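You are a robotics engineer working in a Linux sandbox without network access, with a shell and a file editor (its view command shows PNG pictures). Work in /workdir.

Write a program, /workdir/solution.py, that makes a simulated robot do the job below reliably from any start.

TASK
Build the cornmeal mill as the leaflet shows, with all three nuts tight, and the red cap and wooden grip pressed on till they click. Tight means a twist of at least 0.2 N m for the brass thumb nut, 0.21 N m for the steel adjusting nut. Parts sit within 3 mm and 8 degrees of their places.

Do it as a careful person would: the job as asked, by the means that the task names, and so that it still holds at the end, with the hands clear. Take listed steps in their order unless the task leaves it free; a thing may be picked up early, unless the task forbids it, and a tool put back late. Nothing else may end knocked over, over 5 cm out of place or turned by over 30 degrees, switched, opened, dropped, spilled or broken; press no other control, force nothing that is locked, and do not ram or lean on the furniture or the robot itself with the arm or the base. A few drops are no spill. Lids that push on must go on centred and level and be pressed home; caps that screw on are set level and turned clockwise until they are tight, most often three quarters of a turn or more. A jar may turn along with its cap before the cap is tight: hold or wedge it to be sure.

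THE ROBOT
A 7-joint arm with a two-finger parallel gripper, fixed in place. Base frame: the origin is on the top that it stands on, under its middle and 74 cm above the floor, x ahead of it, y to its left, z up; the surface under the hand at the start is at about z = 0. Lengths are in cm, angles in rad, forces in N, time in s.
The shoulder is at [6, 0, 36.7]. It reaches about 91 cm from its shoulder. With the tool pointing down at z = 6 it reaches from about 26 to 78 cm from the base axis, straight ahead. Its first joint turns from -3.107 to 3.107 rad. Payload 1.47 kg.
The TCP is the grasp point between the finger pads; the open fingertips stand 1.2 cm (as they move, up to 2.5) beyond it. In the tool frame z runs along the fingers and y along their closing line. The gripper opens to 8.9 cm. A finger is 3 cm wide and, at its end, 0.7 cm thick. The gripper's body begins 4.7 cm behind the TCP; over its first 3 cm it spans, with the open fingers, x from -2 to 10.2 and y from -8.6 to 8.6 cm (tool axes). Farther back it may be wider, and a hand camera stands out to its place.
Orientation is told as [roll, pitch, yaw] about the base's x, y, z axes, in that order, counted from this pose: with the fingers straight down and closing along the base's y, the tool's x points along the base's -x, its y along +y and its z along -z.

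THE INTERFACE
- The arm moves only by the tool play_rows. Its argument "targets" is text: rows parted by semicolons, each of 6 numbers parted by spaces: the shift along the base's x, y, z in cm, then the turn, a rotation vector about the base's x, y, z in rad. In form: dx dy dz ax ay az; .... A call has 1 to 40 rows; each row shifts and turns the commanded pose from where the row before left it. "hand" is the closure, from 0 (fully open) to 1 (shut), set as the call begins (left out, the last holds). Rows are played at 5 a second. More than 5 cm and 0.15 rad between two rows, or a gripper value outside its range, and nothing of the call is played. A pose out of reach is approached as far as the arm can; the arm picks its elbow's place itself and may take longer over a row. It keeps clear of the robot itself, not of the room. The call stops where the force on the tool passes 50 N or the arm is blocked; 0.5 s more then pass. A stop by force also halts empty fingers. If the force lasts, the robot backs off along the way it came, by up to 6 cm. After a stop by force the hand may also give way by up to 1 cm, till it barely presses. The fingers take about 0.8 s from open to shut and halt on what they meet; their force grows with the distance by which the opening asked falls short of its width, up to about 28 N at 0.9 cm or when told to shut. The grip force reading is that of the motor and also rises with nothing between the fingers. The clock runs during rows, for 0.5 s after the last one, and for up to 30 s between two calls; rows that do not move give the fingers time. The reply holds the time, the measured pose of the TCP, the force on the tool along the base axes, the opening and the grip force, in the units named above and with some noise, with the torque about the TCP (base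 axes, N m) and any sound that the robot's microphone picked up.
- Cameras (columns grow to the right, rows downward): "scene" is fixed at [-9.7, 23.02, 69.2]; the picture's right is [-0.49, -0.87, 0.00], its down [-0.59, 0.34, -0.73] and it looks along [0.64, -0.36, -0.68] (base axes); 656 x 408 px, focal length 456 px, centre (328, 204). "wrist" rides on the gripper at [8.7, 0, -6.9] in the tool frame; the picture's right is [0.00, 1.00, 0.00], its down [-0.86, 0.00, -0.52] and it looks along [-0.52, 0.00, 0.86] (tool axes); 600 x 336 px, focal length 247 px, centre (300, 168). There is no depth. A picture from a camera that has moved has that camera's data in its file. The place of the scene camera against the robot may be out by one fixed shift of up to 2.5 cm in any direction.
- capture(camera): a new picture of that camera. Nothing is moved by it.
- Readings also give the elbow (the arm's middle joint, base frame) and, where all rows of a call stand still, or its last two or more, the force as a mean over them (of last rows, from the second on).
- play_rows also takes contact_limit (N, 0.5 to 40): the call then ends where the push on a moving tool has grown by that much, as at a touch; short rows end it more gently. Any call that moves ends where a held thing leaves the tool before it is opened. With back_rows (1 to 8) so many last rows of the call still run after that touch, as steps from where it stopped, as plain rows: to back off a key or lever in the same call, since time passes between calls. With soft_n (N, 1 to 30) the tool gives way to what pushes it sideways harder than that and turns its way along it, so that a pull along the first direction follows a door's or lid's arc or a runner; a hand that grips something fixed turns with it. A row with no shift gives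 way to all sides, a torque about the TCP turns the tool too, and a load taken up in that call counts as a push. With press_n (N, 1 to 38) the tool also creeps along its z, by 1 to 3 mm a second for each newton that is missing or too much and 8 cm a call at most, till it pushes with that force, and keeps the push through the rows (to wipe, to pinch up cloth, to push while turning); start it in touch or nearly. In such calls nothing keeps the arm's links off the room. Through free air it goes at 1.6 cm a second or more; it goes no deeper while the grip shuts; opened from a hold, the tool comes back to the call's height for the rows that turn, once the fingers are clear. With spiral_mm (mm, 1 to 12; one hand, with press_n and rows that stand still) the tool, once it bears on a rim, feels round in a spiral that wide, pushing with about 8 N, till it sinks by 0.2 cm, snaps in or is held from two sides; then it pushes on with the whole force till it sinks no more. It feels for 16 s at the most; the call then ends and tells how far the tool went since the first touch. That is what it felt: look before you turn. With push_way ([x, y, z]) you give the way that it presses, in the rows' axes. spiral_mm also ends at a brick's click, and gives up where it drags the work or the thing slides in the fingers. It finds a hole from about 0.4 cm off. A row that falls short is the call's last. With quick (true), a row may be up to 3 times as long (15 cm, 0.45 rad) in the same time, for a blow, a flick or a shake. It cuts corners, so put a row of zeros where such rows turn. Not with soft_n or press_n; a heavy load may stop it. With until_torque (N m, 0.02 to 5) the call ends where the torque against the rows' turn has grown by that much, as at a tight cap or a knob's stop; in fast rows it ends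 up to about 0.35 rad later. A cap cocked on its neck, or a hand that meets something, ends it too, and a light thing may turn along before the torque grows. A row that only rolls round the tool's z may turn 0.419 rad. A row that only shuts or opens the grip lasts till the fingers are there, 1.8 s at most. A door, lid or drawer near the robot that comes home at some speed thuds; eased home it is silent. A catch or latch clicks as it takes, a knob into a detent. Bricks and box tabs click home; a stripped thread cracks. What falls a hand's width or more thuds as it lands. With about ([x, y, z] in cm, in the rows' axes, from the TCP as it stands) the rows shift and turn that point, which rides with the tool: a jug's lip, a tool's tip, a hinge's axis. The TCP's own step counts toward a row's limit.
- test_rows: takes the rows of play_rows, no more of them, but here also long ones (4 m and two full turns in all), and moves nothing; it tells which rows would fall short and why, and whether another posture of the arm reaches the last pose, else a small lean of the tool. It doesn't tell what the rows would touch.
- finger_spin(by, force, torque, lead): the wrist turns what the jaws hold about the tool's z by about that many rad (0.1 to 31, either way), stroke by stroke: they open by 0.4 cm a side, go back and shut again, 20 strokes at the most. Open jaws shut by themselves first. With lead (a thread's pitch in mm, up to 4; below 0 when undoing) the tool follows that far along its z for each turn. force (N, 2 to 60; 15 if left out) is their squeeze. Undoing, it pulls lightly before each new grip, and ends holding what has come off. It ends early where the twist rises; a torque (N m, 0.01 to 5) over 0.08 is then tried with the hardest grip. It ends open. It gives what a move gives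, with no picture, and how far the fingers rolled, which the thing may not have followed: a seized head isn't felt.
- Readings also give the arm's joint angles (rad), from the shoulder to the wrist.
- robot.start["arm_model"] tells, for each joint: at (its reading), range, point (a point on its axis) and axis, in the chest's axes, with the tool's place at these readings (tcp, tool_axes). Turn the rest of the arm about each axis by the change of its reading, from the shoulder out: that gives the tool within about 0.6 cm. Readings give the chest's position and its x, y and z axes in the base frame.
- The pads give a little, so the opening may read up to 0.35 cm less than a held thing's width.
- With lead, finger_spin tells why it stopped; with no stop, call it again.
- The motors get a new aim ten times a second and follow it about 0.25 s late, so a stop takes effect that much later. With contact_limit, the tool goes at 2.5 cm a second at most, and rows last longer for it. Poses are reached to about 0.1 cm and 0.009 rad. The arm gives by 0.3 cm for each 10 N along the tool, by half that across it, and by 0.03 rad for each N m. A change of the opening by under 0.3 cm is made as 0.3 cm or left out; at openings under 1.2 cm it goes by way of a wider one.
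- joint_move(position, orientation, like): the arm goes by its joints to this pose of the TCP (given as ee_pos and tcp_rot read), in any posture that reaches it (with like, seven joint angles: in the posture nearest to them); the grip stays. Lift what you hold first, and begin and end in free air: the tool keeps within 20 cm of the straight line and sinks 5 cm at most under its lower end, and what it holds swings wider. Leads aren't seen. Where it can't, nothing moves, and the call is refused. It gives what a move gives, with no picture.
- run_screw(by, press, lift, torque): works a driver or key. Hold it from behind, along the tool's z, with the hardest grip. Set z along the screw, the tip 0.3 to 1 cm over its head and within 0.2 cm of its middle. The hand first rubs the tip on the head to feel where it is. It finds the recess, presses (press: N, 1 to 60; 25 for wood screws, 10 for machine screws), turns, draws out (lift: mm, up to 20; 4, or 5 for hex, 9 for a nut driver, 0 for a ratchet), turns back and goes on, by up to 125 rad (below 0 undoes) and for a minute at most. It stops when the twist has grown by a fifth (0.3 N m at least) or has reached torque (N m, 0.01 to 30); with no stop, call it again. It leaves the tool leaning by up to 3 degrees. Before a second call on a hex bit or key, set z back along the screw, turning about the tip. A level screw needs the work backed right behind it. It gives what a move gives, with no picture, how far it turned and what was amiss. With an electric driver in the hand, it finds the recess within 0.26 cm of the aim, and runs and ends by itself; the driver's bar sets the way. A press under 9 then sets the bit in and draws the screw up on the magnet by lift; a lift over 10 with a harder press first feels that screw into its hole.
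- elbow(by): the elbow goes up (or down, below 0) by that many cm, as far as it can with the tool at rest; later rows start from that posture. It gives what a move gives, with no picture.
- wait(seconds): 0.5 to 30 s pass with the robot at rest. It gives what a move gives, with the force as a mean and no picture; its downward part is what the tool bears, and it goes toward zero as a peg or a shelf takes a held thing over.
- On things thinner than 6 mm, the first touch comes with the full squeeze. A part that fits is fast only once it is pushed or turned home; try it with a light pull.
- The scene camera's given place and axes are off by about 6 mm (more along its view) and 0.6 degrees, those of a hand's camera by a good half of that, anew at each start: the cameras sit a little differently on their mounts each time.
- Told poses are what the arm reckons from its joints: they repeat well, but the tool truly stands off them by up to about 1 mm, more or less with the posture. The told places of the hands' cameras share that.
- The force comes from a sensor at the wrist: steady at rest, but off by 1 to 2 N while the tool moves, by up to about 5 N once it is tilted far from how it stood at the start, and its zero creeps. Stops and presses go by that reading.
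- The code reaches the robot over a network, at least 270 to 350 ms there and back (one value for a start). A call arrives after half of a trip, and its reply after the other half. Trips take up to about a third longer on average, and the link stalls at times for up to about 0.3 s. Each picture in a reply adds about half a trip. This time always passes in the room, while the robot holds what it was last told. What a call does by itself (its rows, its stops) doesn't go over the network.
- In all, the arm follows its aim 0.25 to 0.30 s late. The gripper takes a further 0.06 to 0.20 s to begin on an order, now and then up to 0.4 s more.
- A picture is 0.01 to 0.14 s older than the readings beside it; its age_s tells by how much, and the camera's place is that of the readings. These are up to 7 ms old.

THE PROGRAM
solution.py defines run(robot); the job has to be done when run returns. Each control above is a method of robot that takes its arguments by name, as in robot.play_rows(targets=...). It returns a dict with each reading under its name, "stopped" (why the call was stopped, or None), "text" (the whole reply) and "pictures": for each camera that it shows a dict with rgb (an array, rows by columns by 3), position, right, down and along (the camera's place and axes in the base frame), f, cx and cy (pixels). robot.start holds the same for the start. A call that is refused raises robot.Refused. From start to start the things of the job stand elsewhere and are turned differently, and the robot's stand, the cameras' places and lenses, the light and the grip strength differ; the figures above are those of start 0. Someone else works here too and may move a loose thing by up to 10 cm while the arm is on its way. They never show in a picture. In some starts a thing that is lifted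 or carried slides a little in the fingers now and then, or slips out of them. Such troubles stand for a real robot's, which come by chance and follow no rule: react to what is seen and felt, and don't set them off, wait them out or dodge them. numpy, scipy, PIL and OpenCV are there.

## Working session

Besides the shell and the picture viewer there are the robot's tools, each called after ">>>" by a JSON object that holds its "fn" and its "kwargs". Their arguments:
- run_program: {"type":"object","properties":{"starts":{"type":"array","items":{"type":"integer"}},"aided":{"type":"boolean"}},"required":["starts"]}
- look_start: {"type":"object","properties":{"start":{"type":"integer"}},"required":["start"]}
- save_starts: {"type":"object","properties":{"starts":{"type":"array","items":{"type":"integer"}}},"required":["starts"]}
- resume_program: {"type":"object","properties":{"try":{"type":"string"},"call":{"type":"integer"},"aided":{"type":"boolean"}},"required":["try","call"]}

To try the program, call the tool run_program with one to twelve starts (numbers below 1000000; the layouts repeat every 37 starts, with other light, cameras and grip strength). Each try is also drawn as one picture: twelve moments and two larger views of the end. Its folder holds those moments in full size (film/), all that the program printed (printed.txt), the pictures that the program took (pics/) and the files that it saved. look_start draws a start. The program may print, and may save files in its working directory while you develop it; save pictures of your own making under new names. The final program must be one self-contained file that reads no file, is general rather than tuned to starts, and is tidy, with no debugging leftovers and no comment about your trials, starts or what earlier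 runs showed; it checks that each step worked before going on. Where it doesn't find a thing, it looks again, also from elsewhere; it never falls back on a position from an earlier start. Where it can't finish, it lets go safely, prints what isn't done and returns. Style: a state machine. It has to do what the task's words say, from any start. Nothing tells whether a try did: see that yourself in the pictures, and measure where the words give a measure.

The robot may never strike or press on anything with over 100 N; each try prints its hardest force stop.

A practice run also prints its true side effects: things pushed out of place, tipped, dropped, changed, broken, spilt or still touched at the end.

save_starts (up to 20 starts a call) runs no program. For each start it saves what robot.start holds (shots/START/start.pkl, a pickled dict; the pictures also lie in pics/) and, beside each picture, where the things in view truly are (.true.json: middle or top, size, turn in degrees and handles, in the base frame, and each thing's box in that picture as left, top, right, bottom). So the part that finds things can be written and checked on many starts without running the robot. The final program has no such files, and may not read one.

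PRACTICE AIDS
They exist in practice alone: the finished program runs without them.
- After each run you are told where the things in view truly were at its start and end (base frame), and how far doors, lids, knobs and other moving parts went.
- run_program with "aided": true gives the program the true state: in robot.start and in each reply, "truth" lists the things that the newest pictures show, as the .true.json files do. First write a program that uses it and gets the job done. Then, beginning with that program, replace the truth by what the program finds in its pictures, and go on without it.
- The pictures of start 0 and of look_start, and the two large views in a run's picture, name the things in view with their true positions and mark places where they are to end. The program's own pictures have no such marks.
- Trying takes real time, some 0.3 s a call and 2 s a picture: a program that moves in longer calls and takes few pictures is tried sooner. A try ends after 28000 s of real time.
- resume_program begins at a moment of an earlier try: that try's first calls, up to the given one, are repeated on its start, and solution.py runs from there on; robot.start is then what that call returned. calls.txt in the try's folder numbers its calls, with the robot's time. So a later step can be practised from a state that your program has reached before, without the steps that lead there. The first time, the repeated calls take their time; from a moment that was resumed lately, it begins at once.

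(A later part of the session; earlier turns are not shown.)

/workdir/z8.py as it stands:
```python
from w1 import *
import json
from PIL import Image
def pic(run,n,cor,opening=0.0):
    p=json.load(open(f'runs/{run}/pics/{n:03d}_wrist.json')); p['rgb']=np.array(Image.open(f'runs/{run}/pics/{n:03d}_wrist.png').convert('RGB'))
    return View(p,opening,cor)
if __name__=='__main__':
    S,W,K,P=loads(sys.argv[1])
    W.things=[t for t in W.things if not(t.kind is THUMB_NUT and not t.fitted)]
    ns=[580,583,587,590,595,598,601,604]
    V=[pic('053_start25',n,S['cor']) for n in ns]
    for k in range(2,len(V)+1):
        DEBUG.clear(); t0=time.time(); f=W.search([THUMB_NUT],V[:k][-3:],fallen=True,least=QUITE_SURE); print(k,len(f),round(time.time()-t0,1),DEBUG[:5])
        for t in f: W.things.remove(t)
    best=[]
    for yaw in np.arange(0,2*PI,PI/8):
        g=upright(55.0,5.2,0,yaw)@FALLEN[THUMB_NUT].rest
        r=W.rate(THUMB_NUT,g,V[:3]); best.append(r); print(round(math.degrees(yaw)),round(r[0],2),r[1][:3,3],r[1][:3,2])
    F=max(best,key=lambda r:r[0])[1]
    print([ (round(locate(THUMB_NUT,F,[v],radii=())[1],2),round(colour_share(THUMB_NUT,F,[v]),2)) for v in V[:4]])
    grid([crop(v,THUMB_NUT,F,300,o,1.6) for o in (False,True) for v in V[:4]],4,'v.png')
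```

View /workdir/v.png

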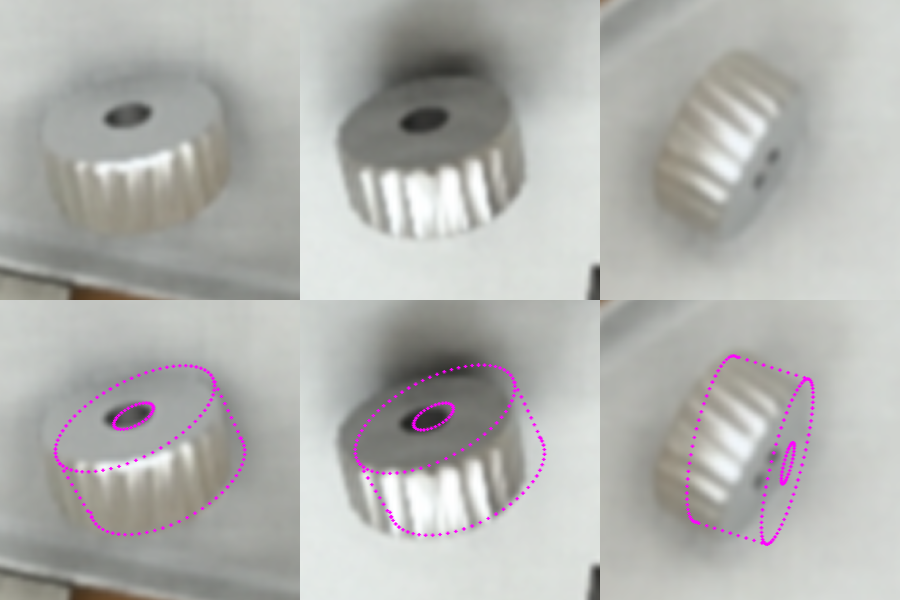

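```bash
cd /workdir && ls && diff -r src src_060; cat z16.py; cat build.sh
```

```text
__pycache__
build.sh
d1.py
d2.py
d3.py
d4.py
d5.py
dev_spy.py
dev_tail.py
dims.py
dr.py
e1.py
e2.py
ed.py
ev.py
final_049.py
final_053.py
final_060.py
geo.py
hand.py
he.pkl
holds.pkl
kin.py
lg.sh
lu.py
ly.sh
mont.py
o1.txt
o2.txt
ov.py
pf.py
pics
runs
sb.sh
sec.sh
shots
solution.py
src
src_046
src_052
src_060
src_v1
start0
t1.py
t2.py
t3.py
t4.py
t5.py
t6.py
t7.py
t8.py
t9.py
tw.sh
u1.py
u2.py
u3.py
u4.py
u5.py
u6.py
v
v.png
vt.py
w1.py
x1.py
x2.py
x3.py
xlib.py
y1.py
y2.py
y3.py
y4.py
y5.py
y6.out
y6.py
z.png
z1.py
z10.py
z11.py
z12.py
z13.py
z14.py
z15.py
z16.py
z2.py
z3.py
z4.py
z5.py
z6.py
z7.py
z8.py
z9.py
diff -r src/c_models.py src_060/c_models.py
93c93
<     return Kind(name, Shape([Round(radius, 0, height), Hole(bore, height), Hole(bore, 0)], 0.15), colour,
---
>     return Kind(name, Shape([Round(radius, 0, height), Hole(bore, height)], 0.15), colour,
97,102d96
< def knurled(kind, radius, low, high):
<     """The same nut with the ribs that glint when it lies."""
<     ribs = [[(radius * math.cos(k * PI / 6), radius * math.sin(k * PI / 6), z) for z in (low, high)] for k in range(12)]
<     return Kind(kind.name, Shape(kind.shape.pieces + [Lines(ribs)], 0.15), kind.colour, [kind.height / 2 * UP])
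< 
< 
162a157,159
> KNURLED = Kind("a thumb nut with the ribs that glint when it lies", Shape(THUMB_NUT.shape.pieces + [Lines(
>     [[(1.23 * math.cos(k * PI / 6), 1.23 * math.sin(k * PI / 6), z) for z in (0.7, 1.7)] for k in range(12)])], 0.15),
>     "brass", [UP])
180,184c177,178
< ON_ITS_SIDE = {DOWEL: (DOWEL, GLINT), THUMB_NUT: (knurled(THUMB_NUT, 1.23, 0.7, 1.7),),
<                STEEL_NUT: (knurled(STEEL_NUT, 1.52, 0.1, 1.3), STEEL_NUT)}
< FALLEN = {DOWEL: [DOWEL.fallen()], BEARING: [BEARING.fallen()], HOPPER: [HOPPER.fallen(0.57)],
<           THUMB_NUT: [ON_ITS_SIDE[THUMB_NUT][0].fallen(), THUMB_NUT.fallen(0.68), THUMB_NUT.fallen(-PI / 2)],
<           SPACER: [SPACER.fallen()], STEEL_NUT: [ON_ITS_SIDE[STEEL_NUT][0].fallen()], GRIP: [GRIP.fallen(0.12)],
---
> FALLEN = {DOWEL: [DOWEL.fallen()], HOPPER: [HOPPER.fallen(0.57)], GRIP: [GRIP.fallen(0.12)],
>           THUMB_NUT: [KNURLED.fallen(), THUMB_NUT.fallen(0.68), THUMB_NUT.fallen(-PI / 2)],
199,201c193,195
<         """The poses that it can be taken to have: a lying dowel or ring is the same from both ends."""
<         if self.kind in (DOWEL, BEARING, SPACER, STEEL_NUT) and is_lying(self.frame):
<             return [self.frame, self.frame @ pose(self.kind.height * UP, rot((0, PI, 0)))]
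---
>         """The poses that it can be taken to have: a lying dowel is the same from both ends."""
>         if self.kind is DOWEL and is_lying(self.frame):
>             return [self.frame, self.frame @ pose(DOWEL.height * UP, rot((0, PI, 0)))]
diff -r src/e_world.py src_060/e_world.py
7c7
< TUMBLERS = [kind for kind in FALLEN if kind is not DOWEL]
---
> TUMBLERS = (THUMB_NUT, HOPPER, GRIP, CAP)
73c73,74
<         looks = ON_ITS_SIDE.get(kind, (kind,)) if abs(lean_of(guess) - PI / 2) < 0.5 else (kind,)
---
>         on_its_side = abs(lean_of(guess) - PI / 2) < 0.5
>         looks = {DOWEL: (DOWEL, GLINT), THUMB_NUT: (KNURLED,)}.get(kind if on_its_side else None, (kind,))
diff -r src/g_plan.py src_060/g_plan.py
45c45
<     width, height, depth = WAISTS[kind]
---
>     width, height = WAISTS[kind]
50c50
<         tool = inv(frame) @ pose(apply(frame, spot) - depth * UP - axes @ touch, axes)
---
>         tool = inv(frame) @ pose(apply(frame, spot) - min(0.6, width / 2 - 0.12) * UP - axes @ touch, axes)
74,76c74,75
< # for each thing that can fall over: its width, the height where it is then taken, and how far under its axis
< WAISTS = {DOWEL: (1.0, 2.2, 0.38), BEARING: (2.12, 0.85, 0.88), THUMB_NUT: (2.42, 1.35, 0.6), SPACER: (2.9, 0.85, 1.1),
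<           STEEL_NUT: (3.04, 1.3, 1.1), GRIP: (2.94, 3.7, 0.6), CAP: (1.74, 1.05, 0.6)}
---
> # the width of each thing that can fall over, at the height where it is then taken
> WAISTS = {DOWEL: (1.0, 2.2), THUMB_NUT: (2.42, 1.35), GRIP: (2.94, 3.7), CAP: (1.74, 1.05)}
from z8 import *
run='060_start32'; cor=np.eye(4)
W=World(); W.things=[Thing(GREY_TRAY,upright(24,29,0,0)),Thing(BASE,upright(50.7,30.9,0,-.2)@upright(0,1.75)),Thing(LEAFLET,upright(50,54.7)@upright(0,-9.65)),Thing(RACK,upright(18.5,40.5,.4))]
V=[pic(run,n,cor) for n in (922,925,929,932)]
k=STEEL_NUT
for sub in (V[:2],V[:3]):
    DEBUG.clear(); t0=time.time(); f=W.search([k],sub,fallen=True,least=LIKELY); print(len(f),round(time.time()-t0,1),DEBUG[:6]); W.forget(*f)
V=[pic(run,958,cor,4.4),pic(run,982,cor,4.4),pic(run,922,cor)]
for look in ON_ITS_SIDE[k]:
    r=sorted(((*judge(look,upright(29.1,40.7,.4,yaw)@FALLEN[k][0].rest,V,[]),yaw) for yaw in np.arange(8)*PI/8),key=lambda e:-e[0]); print([round(e[0],2) for e in r],apply(r[0][1],k.shape.middle),r[0][1][:3,2])
print('upright',max(W.rate(k,g,V)[0] for g in proposals(k,V,W.places(.3,np.array([29,40.7,0]),3),3)+[upright(29.1,40.7,.4)]))
F=r[0][1]; grid([crop(v,k,F,300,o,1.6) for o in (False,True) for v in V],3,'v.png')
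print([round(W.rate(k,F,[v])[0],2) for v in V+[pic(run,985,cor,4.4)]])
#!/bin/bash
# usage: build.sh final | build.sh "dict(until=3,resume='...')" [experiment.py]
cd /workdir
if [ "$1" = final ]; then cat src/[a-i]_*.py | grep -v '#D$' > solution.py
else (echo "import os; os.environ['OPENBLAS_NUM_THREADS']=os.environ['OMP_NUM_THREADS']='1'"; cat src/[a-i]_*.py dev_spy.py dev_tail.py $2; echo "DEV=${1:-dict()}") > solution.py; fi
python3 -m py_compile solution.py
```

```bash
cd /workdir && cat src/h_scout.py
```

```text
# ---------------------------------------------------------------- looking round

OVERVIEWS = ((34, 1.0, 0.1), (40, 0.65, 0.6), (40, -0.1, 0.6), (34, 0.0, 0.1))
SIDE_VIEWS = ((36, 1.7, 0.5), (36, -0.9, 0.5))
# twist, tilt and roll of the hand, the camera's distance, the base's offset in the picture, and the opening
ROUND_VIEWS = ((-2.4, 0, 0, 31, 0, 8.9), (-1.5, -0.4, 0, 30, 7, 8.9), (-0.7, 0.3, 0, 33, -9, 5.3),
               (0, 0, 0.35, 31, 0, 5.3), (0.9, 0.5, 0, 30, 0, 2.7), (2.3, -0.3, 0, 31, -6, 8.9))


class Scout:
    """Takes the camera to where it sees things, and keeps the world up to date."""

    def __init__(self, pilot):
        self.pilot, self.arm, self.world = pilot, pilot.arm, pilot.world

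    def view_from(self, radius, heading, tilt):
        """A list with the view from high over a place."""
        place = ARM_AXIS + (radius * math.cos(heading), radius * math.sin(heading), 35)
        self.pilot.travel(pose(place, hand_axes(heading + PI, tilt)))
        return [self.arm.look()]

    def view_of(self, point, distance, twist=0.0, tilts=(0.5, 0.7, 0.3, 0.9, 0.0), roll=0.0, aside=0.0, above=0.0):
        """A list with a view of the point, or an empty one if there is no room for that or no way there."""
        spots = (self.pilot.viewpoint(point, distance + extra, twist, tilt, roll, aside, above)
                 for extra in (0, 4, 8) for tilt in tilts)
        for tool, joints in itertools.islice(filter(None, spots), 2):
            try:
                self.pilot.travel(tool, joints=joints)
                return [self.arm.look()]
            except Setback:
                self.arm.shift(3 * UP, 1.0, contact_limit=8)
        return []

    def survey(self):
        """Finds the base, calibrates the camera on it, and finds everything else."""
        arm, world = self.arm, self.world
        world.things = []
        arm.shift(max(0.0, 35 - arm.tool[2, 3]) * UP, 4.0, hand=1.0)
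        arm.unwind()
        views = [view for spot in OVERVIEWS for view in self.view_from(*spot)]
        if not world.search([BASE], views):
            views += [view for spot in SIDE_VIEWS for view in self.view_from(*spot)]
            if not world.search([BASE], views):
                raise Setback("the mill base is not in sight", "survey")
        base = world.first(BASE)
        world.search([LEAFLET], views, base.position, 40)
        around_base = []
        for twist, tilt, roll, distance, aside, opening in ROUND_VIEWS:
            arm.grip(opening)
            around_base += self.view_of(base.position + 8 * UP, distance, twist, (tilt,), roll, aside)
        frame, arm.correction, agreed = calibrate(base.frame, around_base)
        if len(around_base) < 4 or agreed < 0.55:
            raise Setback("the pictures of the mill base do not agree", "survey")
        base.frame, world.things = upright(*frame[:2, 3], 0, yaw_of(frame)), [base]
        for view in views + around_base:
            view.correct(arm.correction)
        world.search([LEAFLET], views + around_base, base.position, 40)
        world.search(list(TRAYS), views + around_base)
        arm.grip(0)
        for thing in world.all(*TRAYS):
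            views += self.view_of(thing.position, 38, 0.0, above=7) + self.view_of(thing.position, 30, 0.6, above=4)
        world.search(PARTS + [RACK], views)
        self.find_dowels(views)

    def find_dowels(self, views):
        """Adds the dowels that the views show in the rack's holes."""
        world = self.world
        for rack in world.all(RACK):
            for hole in (rack.frame @ upright(x, 0, RACK_FLOOR) for x in (-RACK_X, RACK_X)):
                known = [thing.position for thing in world.all(DOWEL)] + [place for _, place in world.mirages]
                if all(norm(hole[:3, 3] - place) > 1 for place in known) and world.rate(DOWEL, hole, views)[0] > SURE:
                    world.things.append(Thing(DOWEL, hole))

    def seek(self, kind, near=None):
        """Looks for a thing that is missing: first round the place where it was, then everywhere."""
        world, views, known = self.world, [], len(self.world.all(kind))
        spots = [(near, distance, twist) for distance, twist in ((24, 0.0), (27, 1.2), (30, -1.2)) if near is not None]
        spots += [(thing.position, 34, twist) for twist in (-0.7, 1.3) for thing in world.all(*TRAYS, BASE)]
        looks = [functools.partial(self.view_of, *spot, above=5) for spot in spots]
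        looks += [functools.partial(self.view_from, *spot) for spot in OVERVIEWS + SIDE_VIEWS]
        self.arm.grip(0)
        for look in looks:
            views += look()
            if len(views) > 1:
                if kind is DOWEL:
                    world.search([] if world.all(RACK) else [RACK], views[-3:])
                    self.find_dowels(views[-3:])
                if len(world.all(kind)) > known or self.find(kind, views[-3:], QUITE_SURE):
                    return True
        return self.find(kind, views, SURE)

    def find(self, kind, views, least):
        """Adds a thing that may have fallen, if the views show it, and tells whether they do."""
        found = self.world.search([kind], views, fallen=True, least=LIKELY if kind in TUMBLERS else least)
        return any(kind not in TUMBLERS or self.inspect(thing, views) for thing in found)

    def inspect(self, thing, earlier):
        """Sees from close by and from three sides which way up a thing is; a fallen one never fits as well as one
        that stands. A thing that is not there after all is forgotten."""
        world, kind, middle = self.world, thing.kind, apply(thing.frame, thing.kind.shape.middle)
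        views, guesses, distance = [], [thing.frame], 14 + 2 * kind.shape.radius
        for twist in (0.0, 1.3, -1.3):
            views += self.view_of(middle, distance, twist) or self.view_of(middle, distance, twist / 2)
        views = best_views(kind, thing.frame, views + earlier, world.screens(thing), 3)
        for look in [kind] + FALLEN[kind]:
            guesses += proposals(look, views, world.places(look.grid, middle, 3, True), 2)
            guesses += [upright(*middle[:2], world.floor(middle[None])[0], yaw) @ look.rest
                        for yaw in np.arange(0, look.period or 0.1, PI / 8)]
        rated = [world.rate(kind, guess, views, (thing,)) for guess in guesses]
        sureness, thing.frame = max(rated, key=lambda entry: entry[0] * np.interp(
            lean_of(entry[1]), (0, 0.9, PI / 2, PI), (1.0, 1.15, 1.5, 1.12)))
        print('inspect', len(views), round(sureness, 2), round(math.degrees(lean_of(thing.frame))), apply(thing.frame, kind.shape.middle), [round(max([0] + [s for s, f in rated if np.digitize(lean_of(f), (.5, 1.2, 2.5)) == n]), 2) for n in range(4)])  #D
        if sureness < max(SURE, doubt_of(kind, thing.frame)):
            world.forget(thing)
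        return thing in world.things

    def confirm(self, thing, views):
        """Brings a thing's pose up to date from the views. A thing that has gone is looked for round about in the
        last of them, and forgotten if it is not found. Tells whether it was where it was thought to be."""
        world, kind = self.world, thing.kind
        for rack in world.all(RACK) if kind is DOWEL else []:
            place = inv(rack.frame) @ thing.frame
            if abs(place[0, 3]) < 3 and abs(place[1, 3]) < 0.5 and place[2, 3] < 0.6:
                there = self.confirm(rack, views)
                thing.frame = rack.frame @ place
                if there and world.rate(kind, thing.frame, views[-1:], (thing,))[0] > 0.15:
                    return True
                world.forget(thing)
                return False
        sureness, frame = world.rate(kind, thing.frame, views[-1:], (thing,))
        print('confirm', kind.name, round(sureness, 2), frame[:3, 3] - thing.position, round(wrap(yaw_of(frame) - yaw_of(thing.frame)), 3))  #D
        if kind in TUMBLERS and is_lying(thing.frame):
            if sureness < 0.15:
                world.forget(thing)
                return False
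        elif sureness < QUITE_SURE:
            world.forget(thing)
            least = 0.2 if kind is DOWEL else SURE
            found = world.search([kind], views[-1:], thing.position, 14, kind not in TUMBLERS,
                                 max(SURE, sureness + 0.1))
            if found and norm(found[0].position - frame[:3, 3]) > 0.5 or not found and sureness < least:
                return False
            world.forget(*found)
            world.things.append(thing)
        change = change_to(thing.frame, frame)
        thing.frame = frame
        if norm(change[:3]) < 0.15 and len(views) > 1:
            thing.frame = locate(kind, frame, views, world.screens(thing), 0.1, 0.05, radii=(2, 1.5))[0]
        return norm(change[:3]) < 0.6 and norm(change[3:]) < 0.15

    def refresh(self, view, near):
        """Follows up the loose things round a place that have been moved."""
        world = self.world
        for thing in world.loose(*PARTS):
            shown = view.shows(apply(thing.frame, thing.kind.outline[0]), world.screens(thing)).mean()
            if 1 < norm(thing.position - near) < 16 and shown > 0.8 and view.scale(thing.position) > 9:
                if world.rate(thing.kind, thing.frame, [view], (thing,))[0] < 0.15:
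                    print('refresh', thing.kind.name)  #D
                    world.forget(thing)
                    if not world.search([thing.kind], [view], thing.position, 12):
                        world.things.append(thing)

    def find_turn(self, thing):
        """Brings the turn of a thing on the spindle up to date; tells whether it was seen."""
        views, screens = [], self.world.screens(thing)
        guesses = [thing.frame @ upright(yaw=turn) for turn in np.linspace(-0.7, 0.7, 36)]
        for twist in (0.0, 1.3, -1.3):
            views += self.view_of(apply(thing.frame, thing.kind.shape.middle), 18, twist)
            fits = [locate(thing.kind, guess, views, screens, 0.05, 0.1, 0.05) for guess in guesses if views]
            frame, agreed, _ = max(fits, key=lambda found: found[1], default=(None, 0, 0))
            print('turn', round(agreed, 2), np.degrees(yaw_of(frame)))  #D
            if agreed > 0.45:
                thing.frame = upright(*thing.position, yaw_of(frame))
                return True
        return False

    def relocate(self):
        """Finds the base anew, and takes along what is fitted to it."""
        world, base = self.world, self.world.first(BASE)
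        views = [view for twist in (0.0, 1.3, -1.3) for view in self.view_of(base.position + 6 * UP, 33, twist)]
        guesses = [base.frame] + proposals(BASE, views, World().places(BASE.grid, base.position, 14), 3)
        sureness, frame = max((world.rate(BASE, guess, views, (base,)) for guess in guesses), key=lambda r: r[0])
        print('relocate', round(sureness, 2), change_to(base.frame, frame))  #D
        if sureness < SURE:
            raise Setback("the mill base is not in sight", "relocate")
        move = upright(*frame[:2, 3], 0, yaw_of(frame)) @ inv(base.frame)
        for thing in world.things:
            if thing is base or thing.fitted:
                thing.frame = move @ thing.frame
```

```bash
cd /workdir && cat src/e_world.py; sed -n 60,215p src/c_models.py
```

```text
# ---------------------------------------------------------------- what stands where

DEBUG = []  #D
LIKELY, SURE, QUITE_SURE = 0.24, 0.3, 0.45
TRAYS = (GREY_TRAY, YELLOW_TRAY)
PARTS = [BOX, LOWER, BEARING, UPPER, HOUSING, THUMB_NUT, THUMB_NUT, HOPPER, CRANK, SPACER, STEEL_NUT, GRIP, CAP]
TUMBLERS = [kind for kind in FALLEN if kind is not DOWEL]


def gap(shape, frame, other, other_frame, cap=3.0):
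    """About how far two shapes are apart, up to `cap`."""
    relative = inv(other_frame) @ frame
    apart = norm(apply(relative, shape.middle) - other.middle) - shape.radius - other.radius
    if apart > cap:
        return cap
    near = other.distance(apply(relative, shape.skin), cap)
    return near if near < -0.3 else min(near, shape.distance(apply(inv(relative), other.skin), cap))


def doubt_of(kind, frame):
    """How sure a fit can be where there is nothing: much else looks like a lying thing without a strong colour."""
    return QUITE_SURE if is_lying(frame) and kind not in (THUMB_NUT, CAP) else LIKELY


class World:
    """The things found so far, and the `mirages`: kinds and places that were seen, but where nothing was felt."""

    def __init__(self):
        self.things, self.mirages = [], []

    def all(self, *kinds):
        return [thing for thing in self.things if thing.kind in kinds]

    def first(self, kind):
        return next(iter(self.all(kind)), None)

    def loose(self, *kinds):
        return [thing for thing in self.all(*kinds) if not thing.fitted]

    def forget(self, *gone):
        self.things = [thing for thing in self.things if thing not in gone]

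    def screens(self, *but):
        """The things that can hide others."""
        return [thing for thing in self.things if thing not in but and thing.kind not in TRAYS]

    def floor(self, points):
        """The height of the table, of a tray's floor or of the base's deck under the points."""
        heights = np.zeros(len(points))
        for thing in self.all(*TRAYS) + self.all(BASE):
            local = apply(inv(thing.frame), points)[:, :2]
            heights[np.all(np.abs(local) < thing.kind.shape.high[:2], axis=1)] = (
                DECK if thing.kind is BASE else TRAY_FLOOR)
        return heights

    def places(self, grid, near=None, within=None, deck=False):
        """A grid of places where things can stand: round a point, or all over the arm's reach."""
        centre, radius = (ARM_AXIS, 94.0) if near is None else (near, within)
        steps = np.arange(-radius, radius + 1e-6, grid)
        points = np.stack(np.meshgrid(centre[0] + steps, centre[1] + steps, [0.0]), -1).reshape(-1, 3)
        points = points[(np.linalg.norm(points[:, :2] - centre[:2], axis=1) <= radius) & (points[:, 0] > 0)
                        & (np.linalg.norm(points, axis=1) > 13)]
        for thing in self.all(LEAFLET) if deck else self.all(BASE, LEAFLET):
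            local, shape = apply(inv(thing.frame), points)[:, :2], thing.kind.shape
            points = points[np.any((local < shape.low[:2]) | (local > shape.high[:2]), axis=1)]
        points[:, 2] = self.floor(points)
        return points

    def rate(self, kind, guess, views, but=()):
        """Fits a thing near a guess. Returns how sure that is (up to 1) and its pose."""
        screens = self.screens(*but)
        views = best_views(kind, guess, views, screens, 5)
        looks = ON_ITS_SIDE.get(kind, (kind,)) if abs(lean_of(guess) - PI / 2) < 0.5 else (kind,)
        return max((judge(look, guess, views, screens) for look in looks if views), key=lambda entry: entry[0],
                   default=(0.0, guess))

    def search(self, kinds, views, near=None, within=None, fallen=False, least=SURE):
        """Adds those of the kinds (one entry for each thing wanted) that the views show; returns the new things.
        What may have `fallen` is also looked for on its side and on the base's deck."""
        rated = []
        for kind in dict.fromkeys(kinds):
            for look in [kind] + FALLEN.get(kind, []) * fallen:
                places = self.places(look.grid, near, within, fallen)
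                if kind in (BASE, LEAFLET, *TRAYS):
                    places[:, 2] = 0
                rated += [(*self.rate(kind, guess, views), kind)
                          for guess in proposals(look, views, places, 3 + kinds.count(kind))]
        wanted, found = list(kinds), []
        for sureness, frame, kind in sorted(rated, key=lambda entry: -entry[0]):
            free = kind in TRAYS and all(norm(frame[:3, 3] - other.position) > 22 for other in self.all(*TRAYS))
            free = free or kind not in TRAYS and all(
                gap(kind.shape, frame, other.kind.shape, other.frame) > -0.15 for other in self.screens())
            taken = self.mirages + [(other.kind, other.position) for other in self.things]
            free = free and all(kind is not other or norm(frame[:2, 3] - place[:2]) > 0.6 for other, place in taken)
            DEBUG.append((kind.name, round(sureness, 2), frame[:2, 3].round(1).tolist(), round(math.degrees(yaw_of(frame))), is_lying(frame), free and kind in wanted))  #D
            if sureness > max(least, doubt_of(kind, frame)) and kind in wanted and free:
                wanted.remove(kind)
                found.append(Thing(kind, frame))
                self.things.append(found[-1])
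        return found




# ---------------------------------------------------------------- the things (each in its own frame, foot at z = 0)

class Kind:
    """What a thing looks like: its shape, its colour at the `probes`, and the turn after which it looks the same
    (0 if it is round). It is searched for at places `grid` apart, by its `outline` from above in the pose `rest`."""

    def __init__(self, name, shape, colour, probes, period=0.0, grid=0.3, rest=np.eye(4)):
        self.name, self.shape, self.colour, self.period, self.grid, self.rest = name, shape, colour, period, grid, rest
        self.probes = apply(rest, probes)
        self.height = float(shape.high[2])
        points, tangents = shape.edges(apply(inv(rest), (0, -1.0, 500.0)))
        points, tangents = apply(rest, points), tangents @ rest[:3, :3].T
        chosen = np.flatnonzero((np.abs(tangents[:, 2]) < 0.95) & (points[:, 2] > 0.05))
        chosen = chosen[(np.arange(min(40, len(chosen))) * 0.618 % 1 * len(chosen)).astype(int)]
        self.outline = points[chosen], tangents[chosen]

    def fallen(self, slope=0.0):
        """The same thing as it lies with its top end along x, which rises by `slope`."""
        rest = pose(axes=rot((0, PI / 2 - slope, 0))) @ pose((0, 0, -self.height / 2))
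        rest[2, 3] -= apply(rest, self.shape.skin)[:, 2].min()
        if is_upturned(rest):
            return Kind(self.name, self.shape, self.colour, around(0.65, 0), 0.0, self.grid, rest)
        probes = [(0, 0, share * self.height) for share in (0.2, 0.4, 0.6, 0.8)]
        return Kind(self.name, self.shape, self.colour, probes, 2 * PI, self.grid, rest)


def around(radius, z):
    return [(radius * math.cos(k * PI / 3), radius * math.sin(k * PI / 3), z) for k in range(6)]


def disc(name, colour, radius, height, bore):
    return Kind(name, Shape([Round(radius, 0, height), Hole(bore, height), Hole(bore, 0)], 0.15), colour,
                around((radius + bore) / 2, height))


def knurled(kind, radius, low, high):
    """The same nut with the ribs that glint when it lies."""
    ribs = [[(radius * math.cos(k * PI / 6), radius * math.sin(k * PI / 6), z) for z in (low, high)] for k in range(12)]
    return Kind(kind.name, Shape(kind.shape.pieces + [Lines(ribs)], 0.15), kind.colour, [kind.height / 2 * UP])


def tray(name, colour, rim):
    sides = ((-12.5, 12.5, -15.5, -14.8), (-12.5, 12.5, 14.8, 15.5), (-12.5, -11.8, -15.5, 15.5),
             (11.8, 12.5, -15.5, 15.5))
    outline = [((x, -13.5, rim + 0.01), (x, 13.5, rim + 0.01)) for x in (-12.45, 12.45)]
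    outline += [((-10.5, y, rim + 0.01), (10.5, y, rim + 0.01)) for y in (-15.45, 15.45)]
    pieces = [block(*side, 0, rim, shown=False) for side in sides]
    shape = Shape(pieces + [Lines(outline)], 0.7)
    probes = [(x, y, TRAY_FLOOR + 0.05) for x in (-10.5, -3.5, 3.5, 10.5) for y in (-13.5, -4.5, 4.5, 13.5)]
    return Kind(name, shape, colour, probes, PI, 1.0)


def on_leaflet(x, up, off=0.0):
    return x, up * math.sin(LEAFLET_LEAN) - off, up * math.cos(LEAFLET_LEAN)


TRAY_FLOOR = 0.4
DECK, APRON, SLOT_TOP, SLOT_MOUTH = 6.18, 1.13, 4.49, -6.5
SPINDLE_TOP, STUD_TOP, STUD_X, DOWEL_X, CRANK_PIN_X = 20.45, 8.4, 7.5, 1.8, 7.5
KNOB_END, RACK_X, RACK_FLOOR = 6.6, 2.5, 0.3
LEAFLET_LEAN, LEAFLET_HALF, LEAFLET_UP = 0.52, 21.7, 31.0

BASE = Kind("mill base", Shape(
    [block(-9.48, 9.48, -9.98, 6.48, 0.46, APRON), block(-9.48, 9.48, -6.48, 6.48, SLOT_TOP, DECK),
     block(-9.48, -3.46, -6.47, 6.47, APRON, SLOT_TOP), block(3.46, 9.48, -6.47, 6.47, APRON, SLOT_TOP),
     block(-3.5, 3.5, 2.2, 6.48, APRON, SLOT_TOP, shown=False),
     Round(0.38, DECK, SPINDLE_TOP - 0.1, rims=(False, True))]
    + [Hole(0.51, DECK, (x, 0)) for x in (-DOWEL_X, DOWEL_X)]
    + [Round(0.26, DECK, STUD_TOP - 0.04, at=(x, 0), rims=(False, False)) for x in (-STUD_X, STUD_X)], 0.4),
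    "dark", [(x, y, DECK) for x in (-8, -4, 4, 8) for y in (-5, 5)] + [(x, -9, APRON) for x in (-7, 7)],
    2 * PI, 0.8)
LEAFLET = Kind("leaflet", Shape(
    [Hull([p for x in (-LEAFLET_HALF, LEAFLET_HALF)
           for p in (on_leaflet(x, 0), on_leaflet(x, LEAFLET_UP), (x, 18, 0))]),
     Lines([(on_leaflet(x, 0, 0.05), on_leaflet(x, LEAFLET_UP, 0.05)) for x in (-LEAFLET_HALF, LEAFLET_HALF)]
           + [(on_leaflet(-LEAFLET_HALF, up, 0.05), on_leaflet(LEAFLET_HALF, up, 0.05))
              for up in (0.1, LEAFLET_UP)])], 1.0),
    "pale", [on_leaflet(x, up, 0.1) for x in (-20, -12.5, -4, 4, 12.5, 20) for up in (1.5, 9.5, 17)],
    2 * PI, 1.5)
WALL = Shape([block(-70, 70, 18.5, 30, 0, 90)], 5.0)
GREY_TRAY, YELLOW_TRAY = tray("grey tray", "grey", 1.6), tray("yellow tray", "lemon", 1.2)
RACK = Kind("dowel rack", Shape([block(-4.48, 4.48, -1.98, 1.98, 0, 1.2)]
                                + [Hole(0.57, 1.2, (x, 0)) for x in (-RACK_X, RACK_X)], 0.3), "wood",
            [(x, y, 1.2) for x in (-3.8, 0, 3.8) for y in (-1.3, 1.3)], PI, 0.5)
BOX = Kind("scoop box", Shape(
    [block(-3.25, 3.25, -4.15, 4.15, 0, 2.72), Lines(ring_of(oblong(-2.95, 2.95, -3.85, 3.85), 2.72)),
     block(-0.78, 0.78, -6.47, -4.15, 0.55, 2.43)], 0.3),
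    "brass", [(0, y, 2.43) for y in (-4.9, -5.4, -5.9)], 2 * PI, 0.5)
DOWEL = Kind("dowel", Shape([Round(0.49, 0.05, 2.94)], 0.12), "grey", [(0, 0, 3.0)])
GLINT = Kind("the bright stripe of a dowel on a dark ground", Shape([Round(0.36, 0.05, 2.94)], 0.12), "grey", [UP])
LOWER = Kind("lower burr", Shape([Round(2.84, 0, 1.79), Hole(0.44, 1.79)]
                                 + [Hole(0.53, 1.79, (x, 0)) for x in (-DOWEL_X, DOWEL_X)]),
             "grey", around(1.0, 1.79), PI)
BEARING = disc("bearing", "bronze", 1.08, 0.85, 0.43)
UPPER = Kind("upper burr", Shape([Round(2.85, 0, 1.6), Round(1.14, 1.6, 7.41), prism(hexagon(0.94), 7.41, 8.62),
                                  Hole(0.43, 8.62)]), "grey", around(2.0, 1.6), PI / 3)
HOUSING = Kind("housing", Shape(
    [Round(3.68, 0, 4.12), Round(2.59, 4.12, 5.82), Hole(2.19, 5.82), block(-8.78, 8.78, -1.2, 1.2, 0, 0.67)]
    + [Hole(0.35, 0.67, (x, 0)) for x in (-STUD_X, STUD_X)], 0.3), "green", around(3.15, 4.12), PI, 0.5)
THUMB_NUT = Kind("thumb nut", Shape([Round(0.75, 0, 0.62, rims=(True, False)), Round(1.23, 0.62, 1.8),
                                     Hole(0.28, 1.8), Hole(0.3, 0)], 0.15), "brass", around(0.75, 1.8))
HOPPER = Kind("hopper", Shape([Round(2.14, 0.88, 4.2, top=4.71, rims=(False, True)), Hole(4.28, 4.2),
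                               Round(2.1, 0, 0.88, rims=(False, False))], 0.3), "pale", around(3.9, 4.2), grid=0.4)
CRANK = Kind("crank", Shape(
    [Round(1.7, 0, 1.17), Lines(ring_of(hexagon(0.945), 1.17)),
     Hull([(x, y, z) for x in (1.4, 8.5) for y in (-0.77, 0.77) for z in (0, 1.09)],
          [pair for z in (0, 1.09) for pair in ring_of(oblong(1.6, 8.5, -0.77, 0.77), z)[:3]]),
     Round(0.4, 1.09, 3.5, at=(CRANK_PIN_X, 0), rims=(False, True))]),
    "green", [(x, 0, 1.17) for x in (-1.3, 1.5, 3, 4.5, 6)], 2 * PI, 0.5)
SPACER = disc("spacer", "dark", 1.45, 0.85, 0.43)
STEEL_NUT = disc("adjusting nut", "grey", 1.52, 1.39, 0.38)
GRIP = Kind("wooden grip", Shape([Round(1.08, 0, 2.63, rims=(True, False)),
                                  Round(1.25, 2.63, 3.15, top=1.47, rims=(False, False)),
                                  Round(1.47, 3.15, 4.24, rims=(False, True)),
                                  Round(1.3, 4.24, 4.8, top=0.6, rims=(False, False))], 0.15),
            "wood", around(0.8, 4.5))
CAP = Kind("red cap", Shape([Round(0.86, 0, 1.32), Round(0.75, 1.32, 1.7, top=0.3, rims=(False, False)),
                             Hole(0.42, 0)], 0.12), "red", around(0.45, 1.5))
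ON_ITS_SIDE = {DOWEL: (DOWEL, GLINT), THUMB_NUT: (knurled(THUMB_NUT, 1.23, 0.7, 1.7),),
               STEEL_NUT: (knurled(STEEL_NUT, 1.52, 0.1, 1.3), STEEL_NUT)}
FALLEN = {DOWEL: [DOWEL.fallen()], BEARING: [BEARING.fallen()], HOPPER: [HOPPER.fallen(0.57)],
          THUMB_NUT: [ON_ITS_SIDE[THUMB_NUT][0].fallen(), THUMB_NUT.fallen(0.68), THUMB_NUT.fallen(-PI / 2)],
          SPACER: [SPACER.fallen()], STEEL_NUT: [ON_ITS_SIDE[STEEL_NUT][0].fallen()], GRIP: [GRIP.fallen(0.12)],
          CAP: [CAP.fallen(), CAP.fallen(-PI / 2)]}


class Thing:
    """A thing at a known place."""

    def __init__(self, kind, frame):
        self.kind, self.frame, self.fitted = kind, frame, False

    @property
    def position(self):
        return self.frame[:3, 3]

    def alike(self):
        """The poses that it can be taken to have: a lying dowel or ring is the same from both ends."""
        if self.kind in (DOWEL, BEARING, SPACER, STEEL_NUT) and is_lying(self.frame):
            return [self.frame, self.frame @ pose(self.kind.height * UP, rot((0, PI, 0)))]
        return [self.frame]
```

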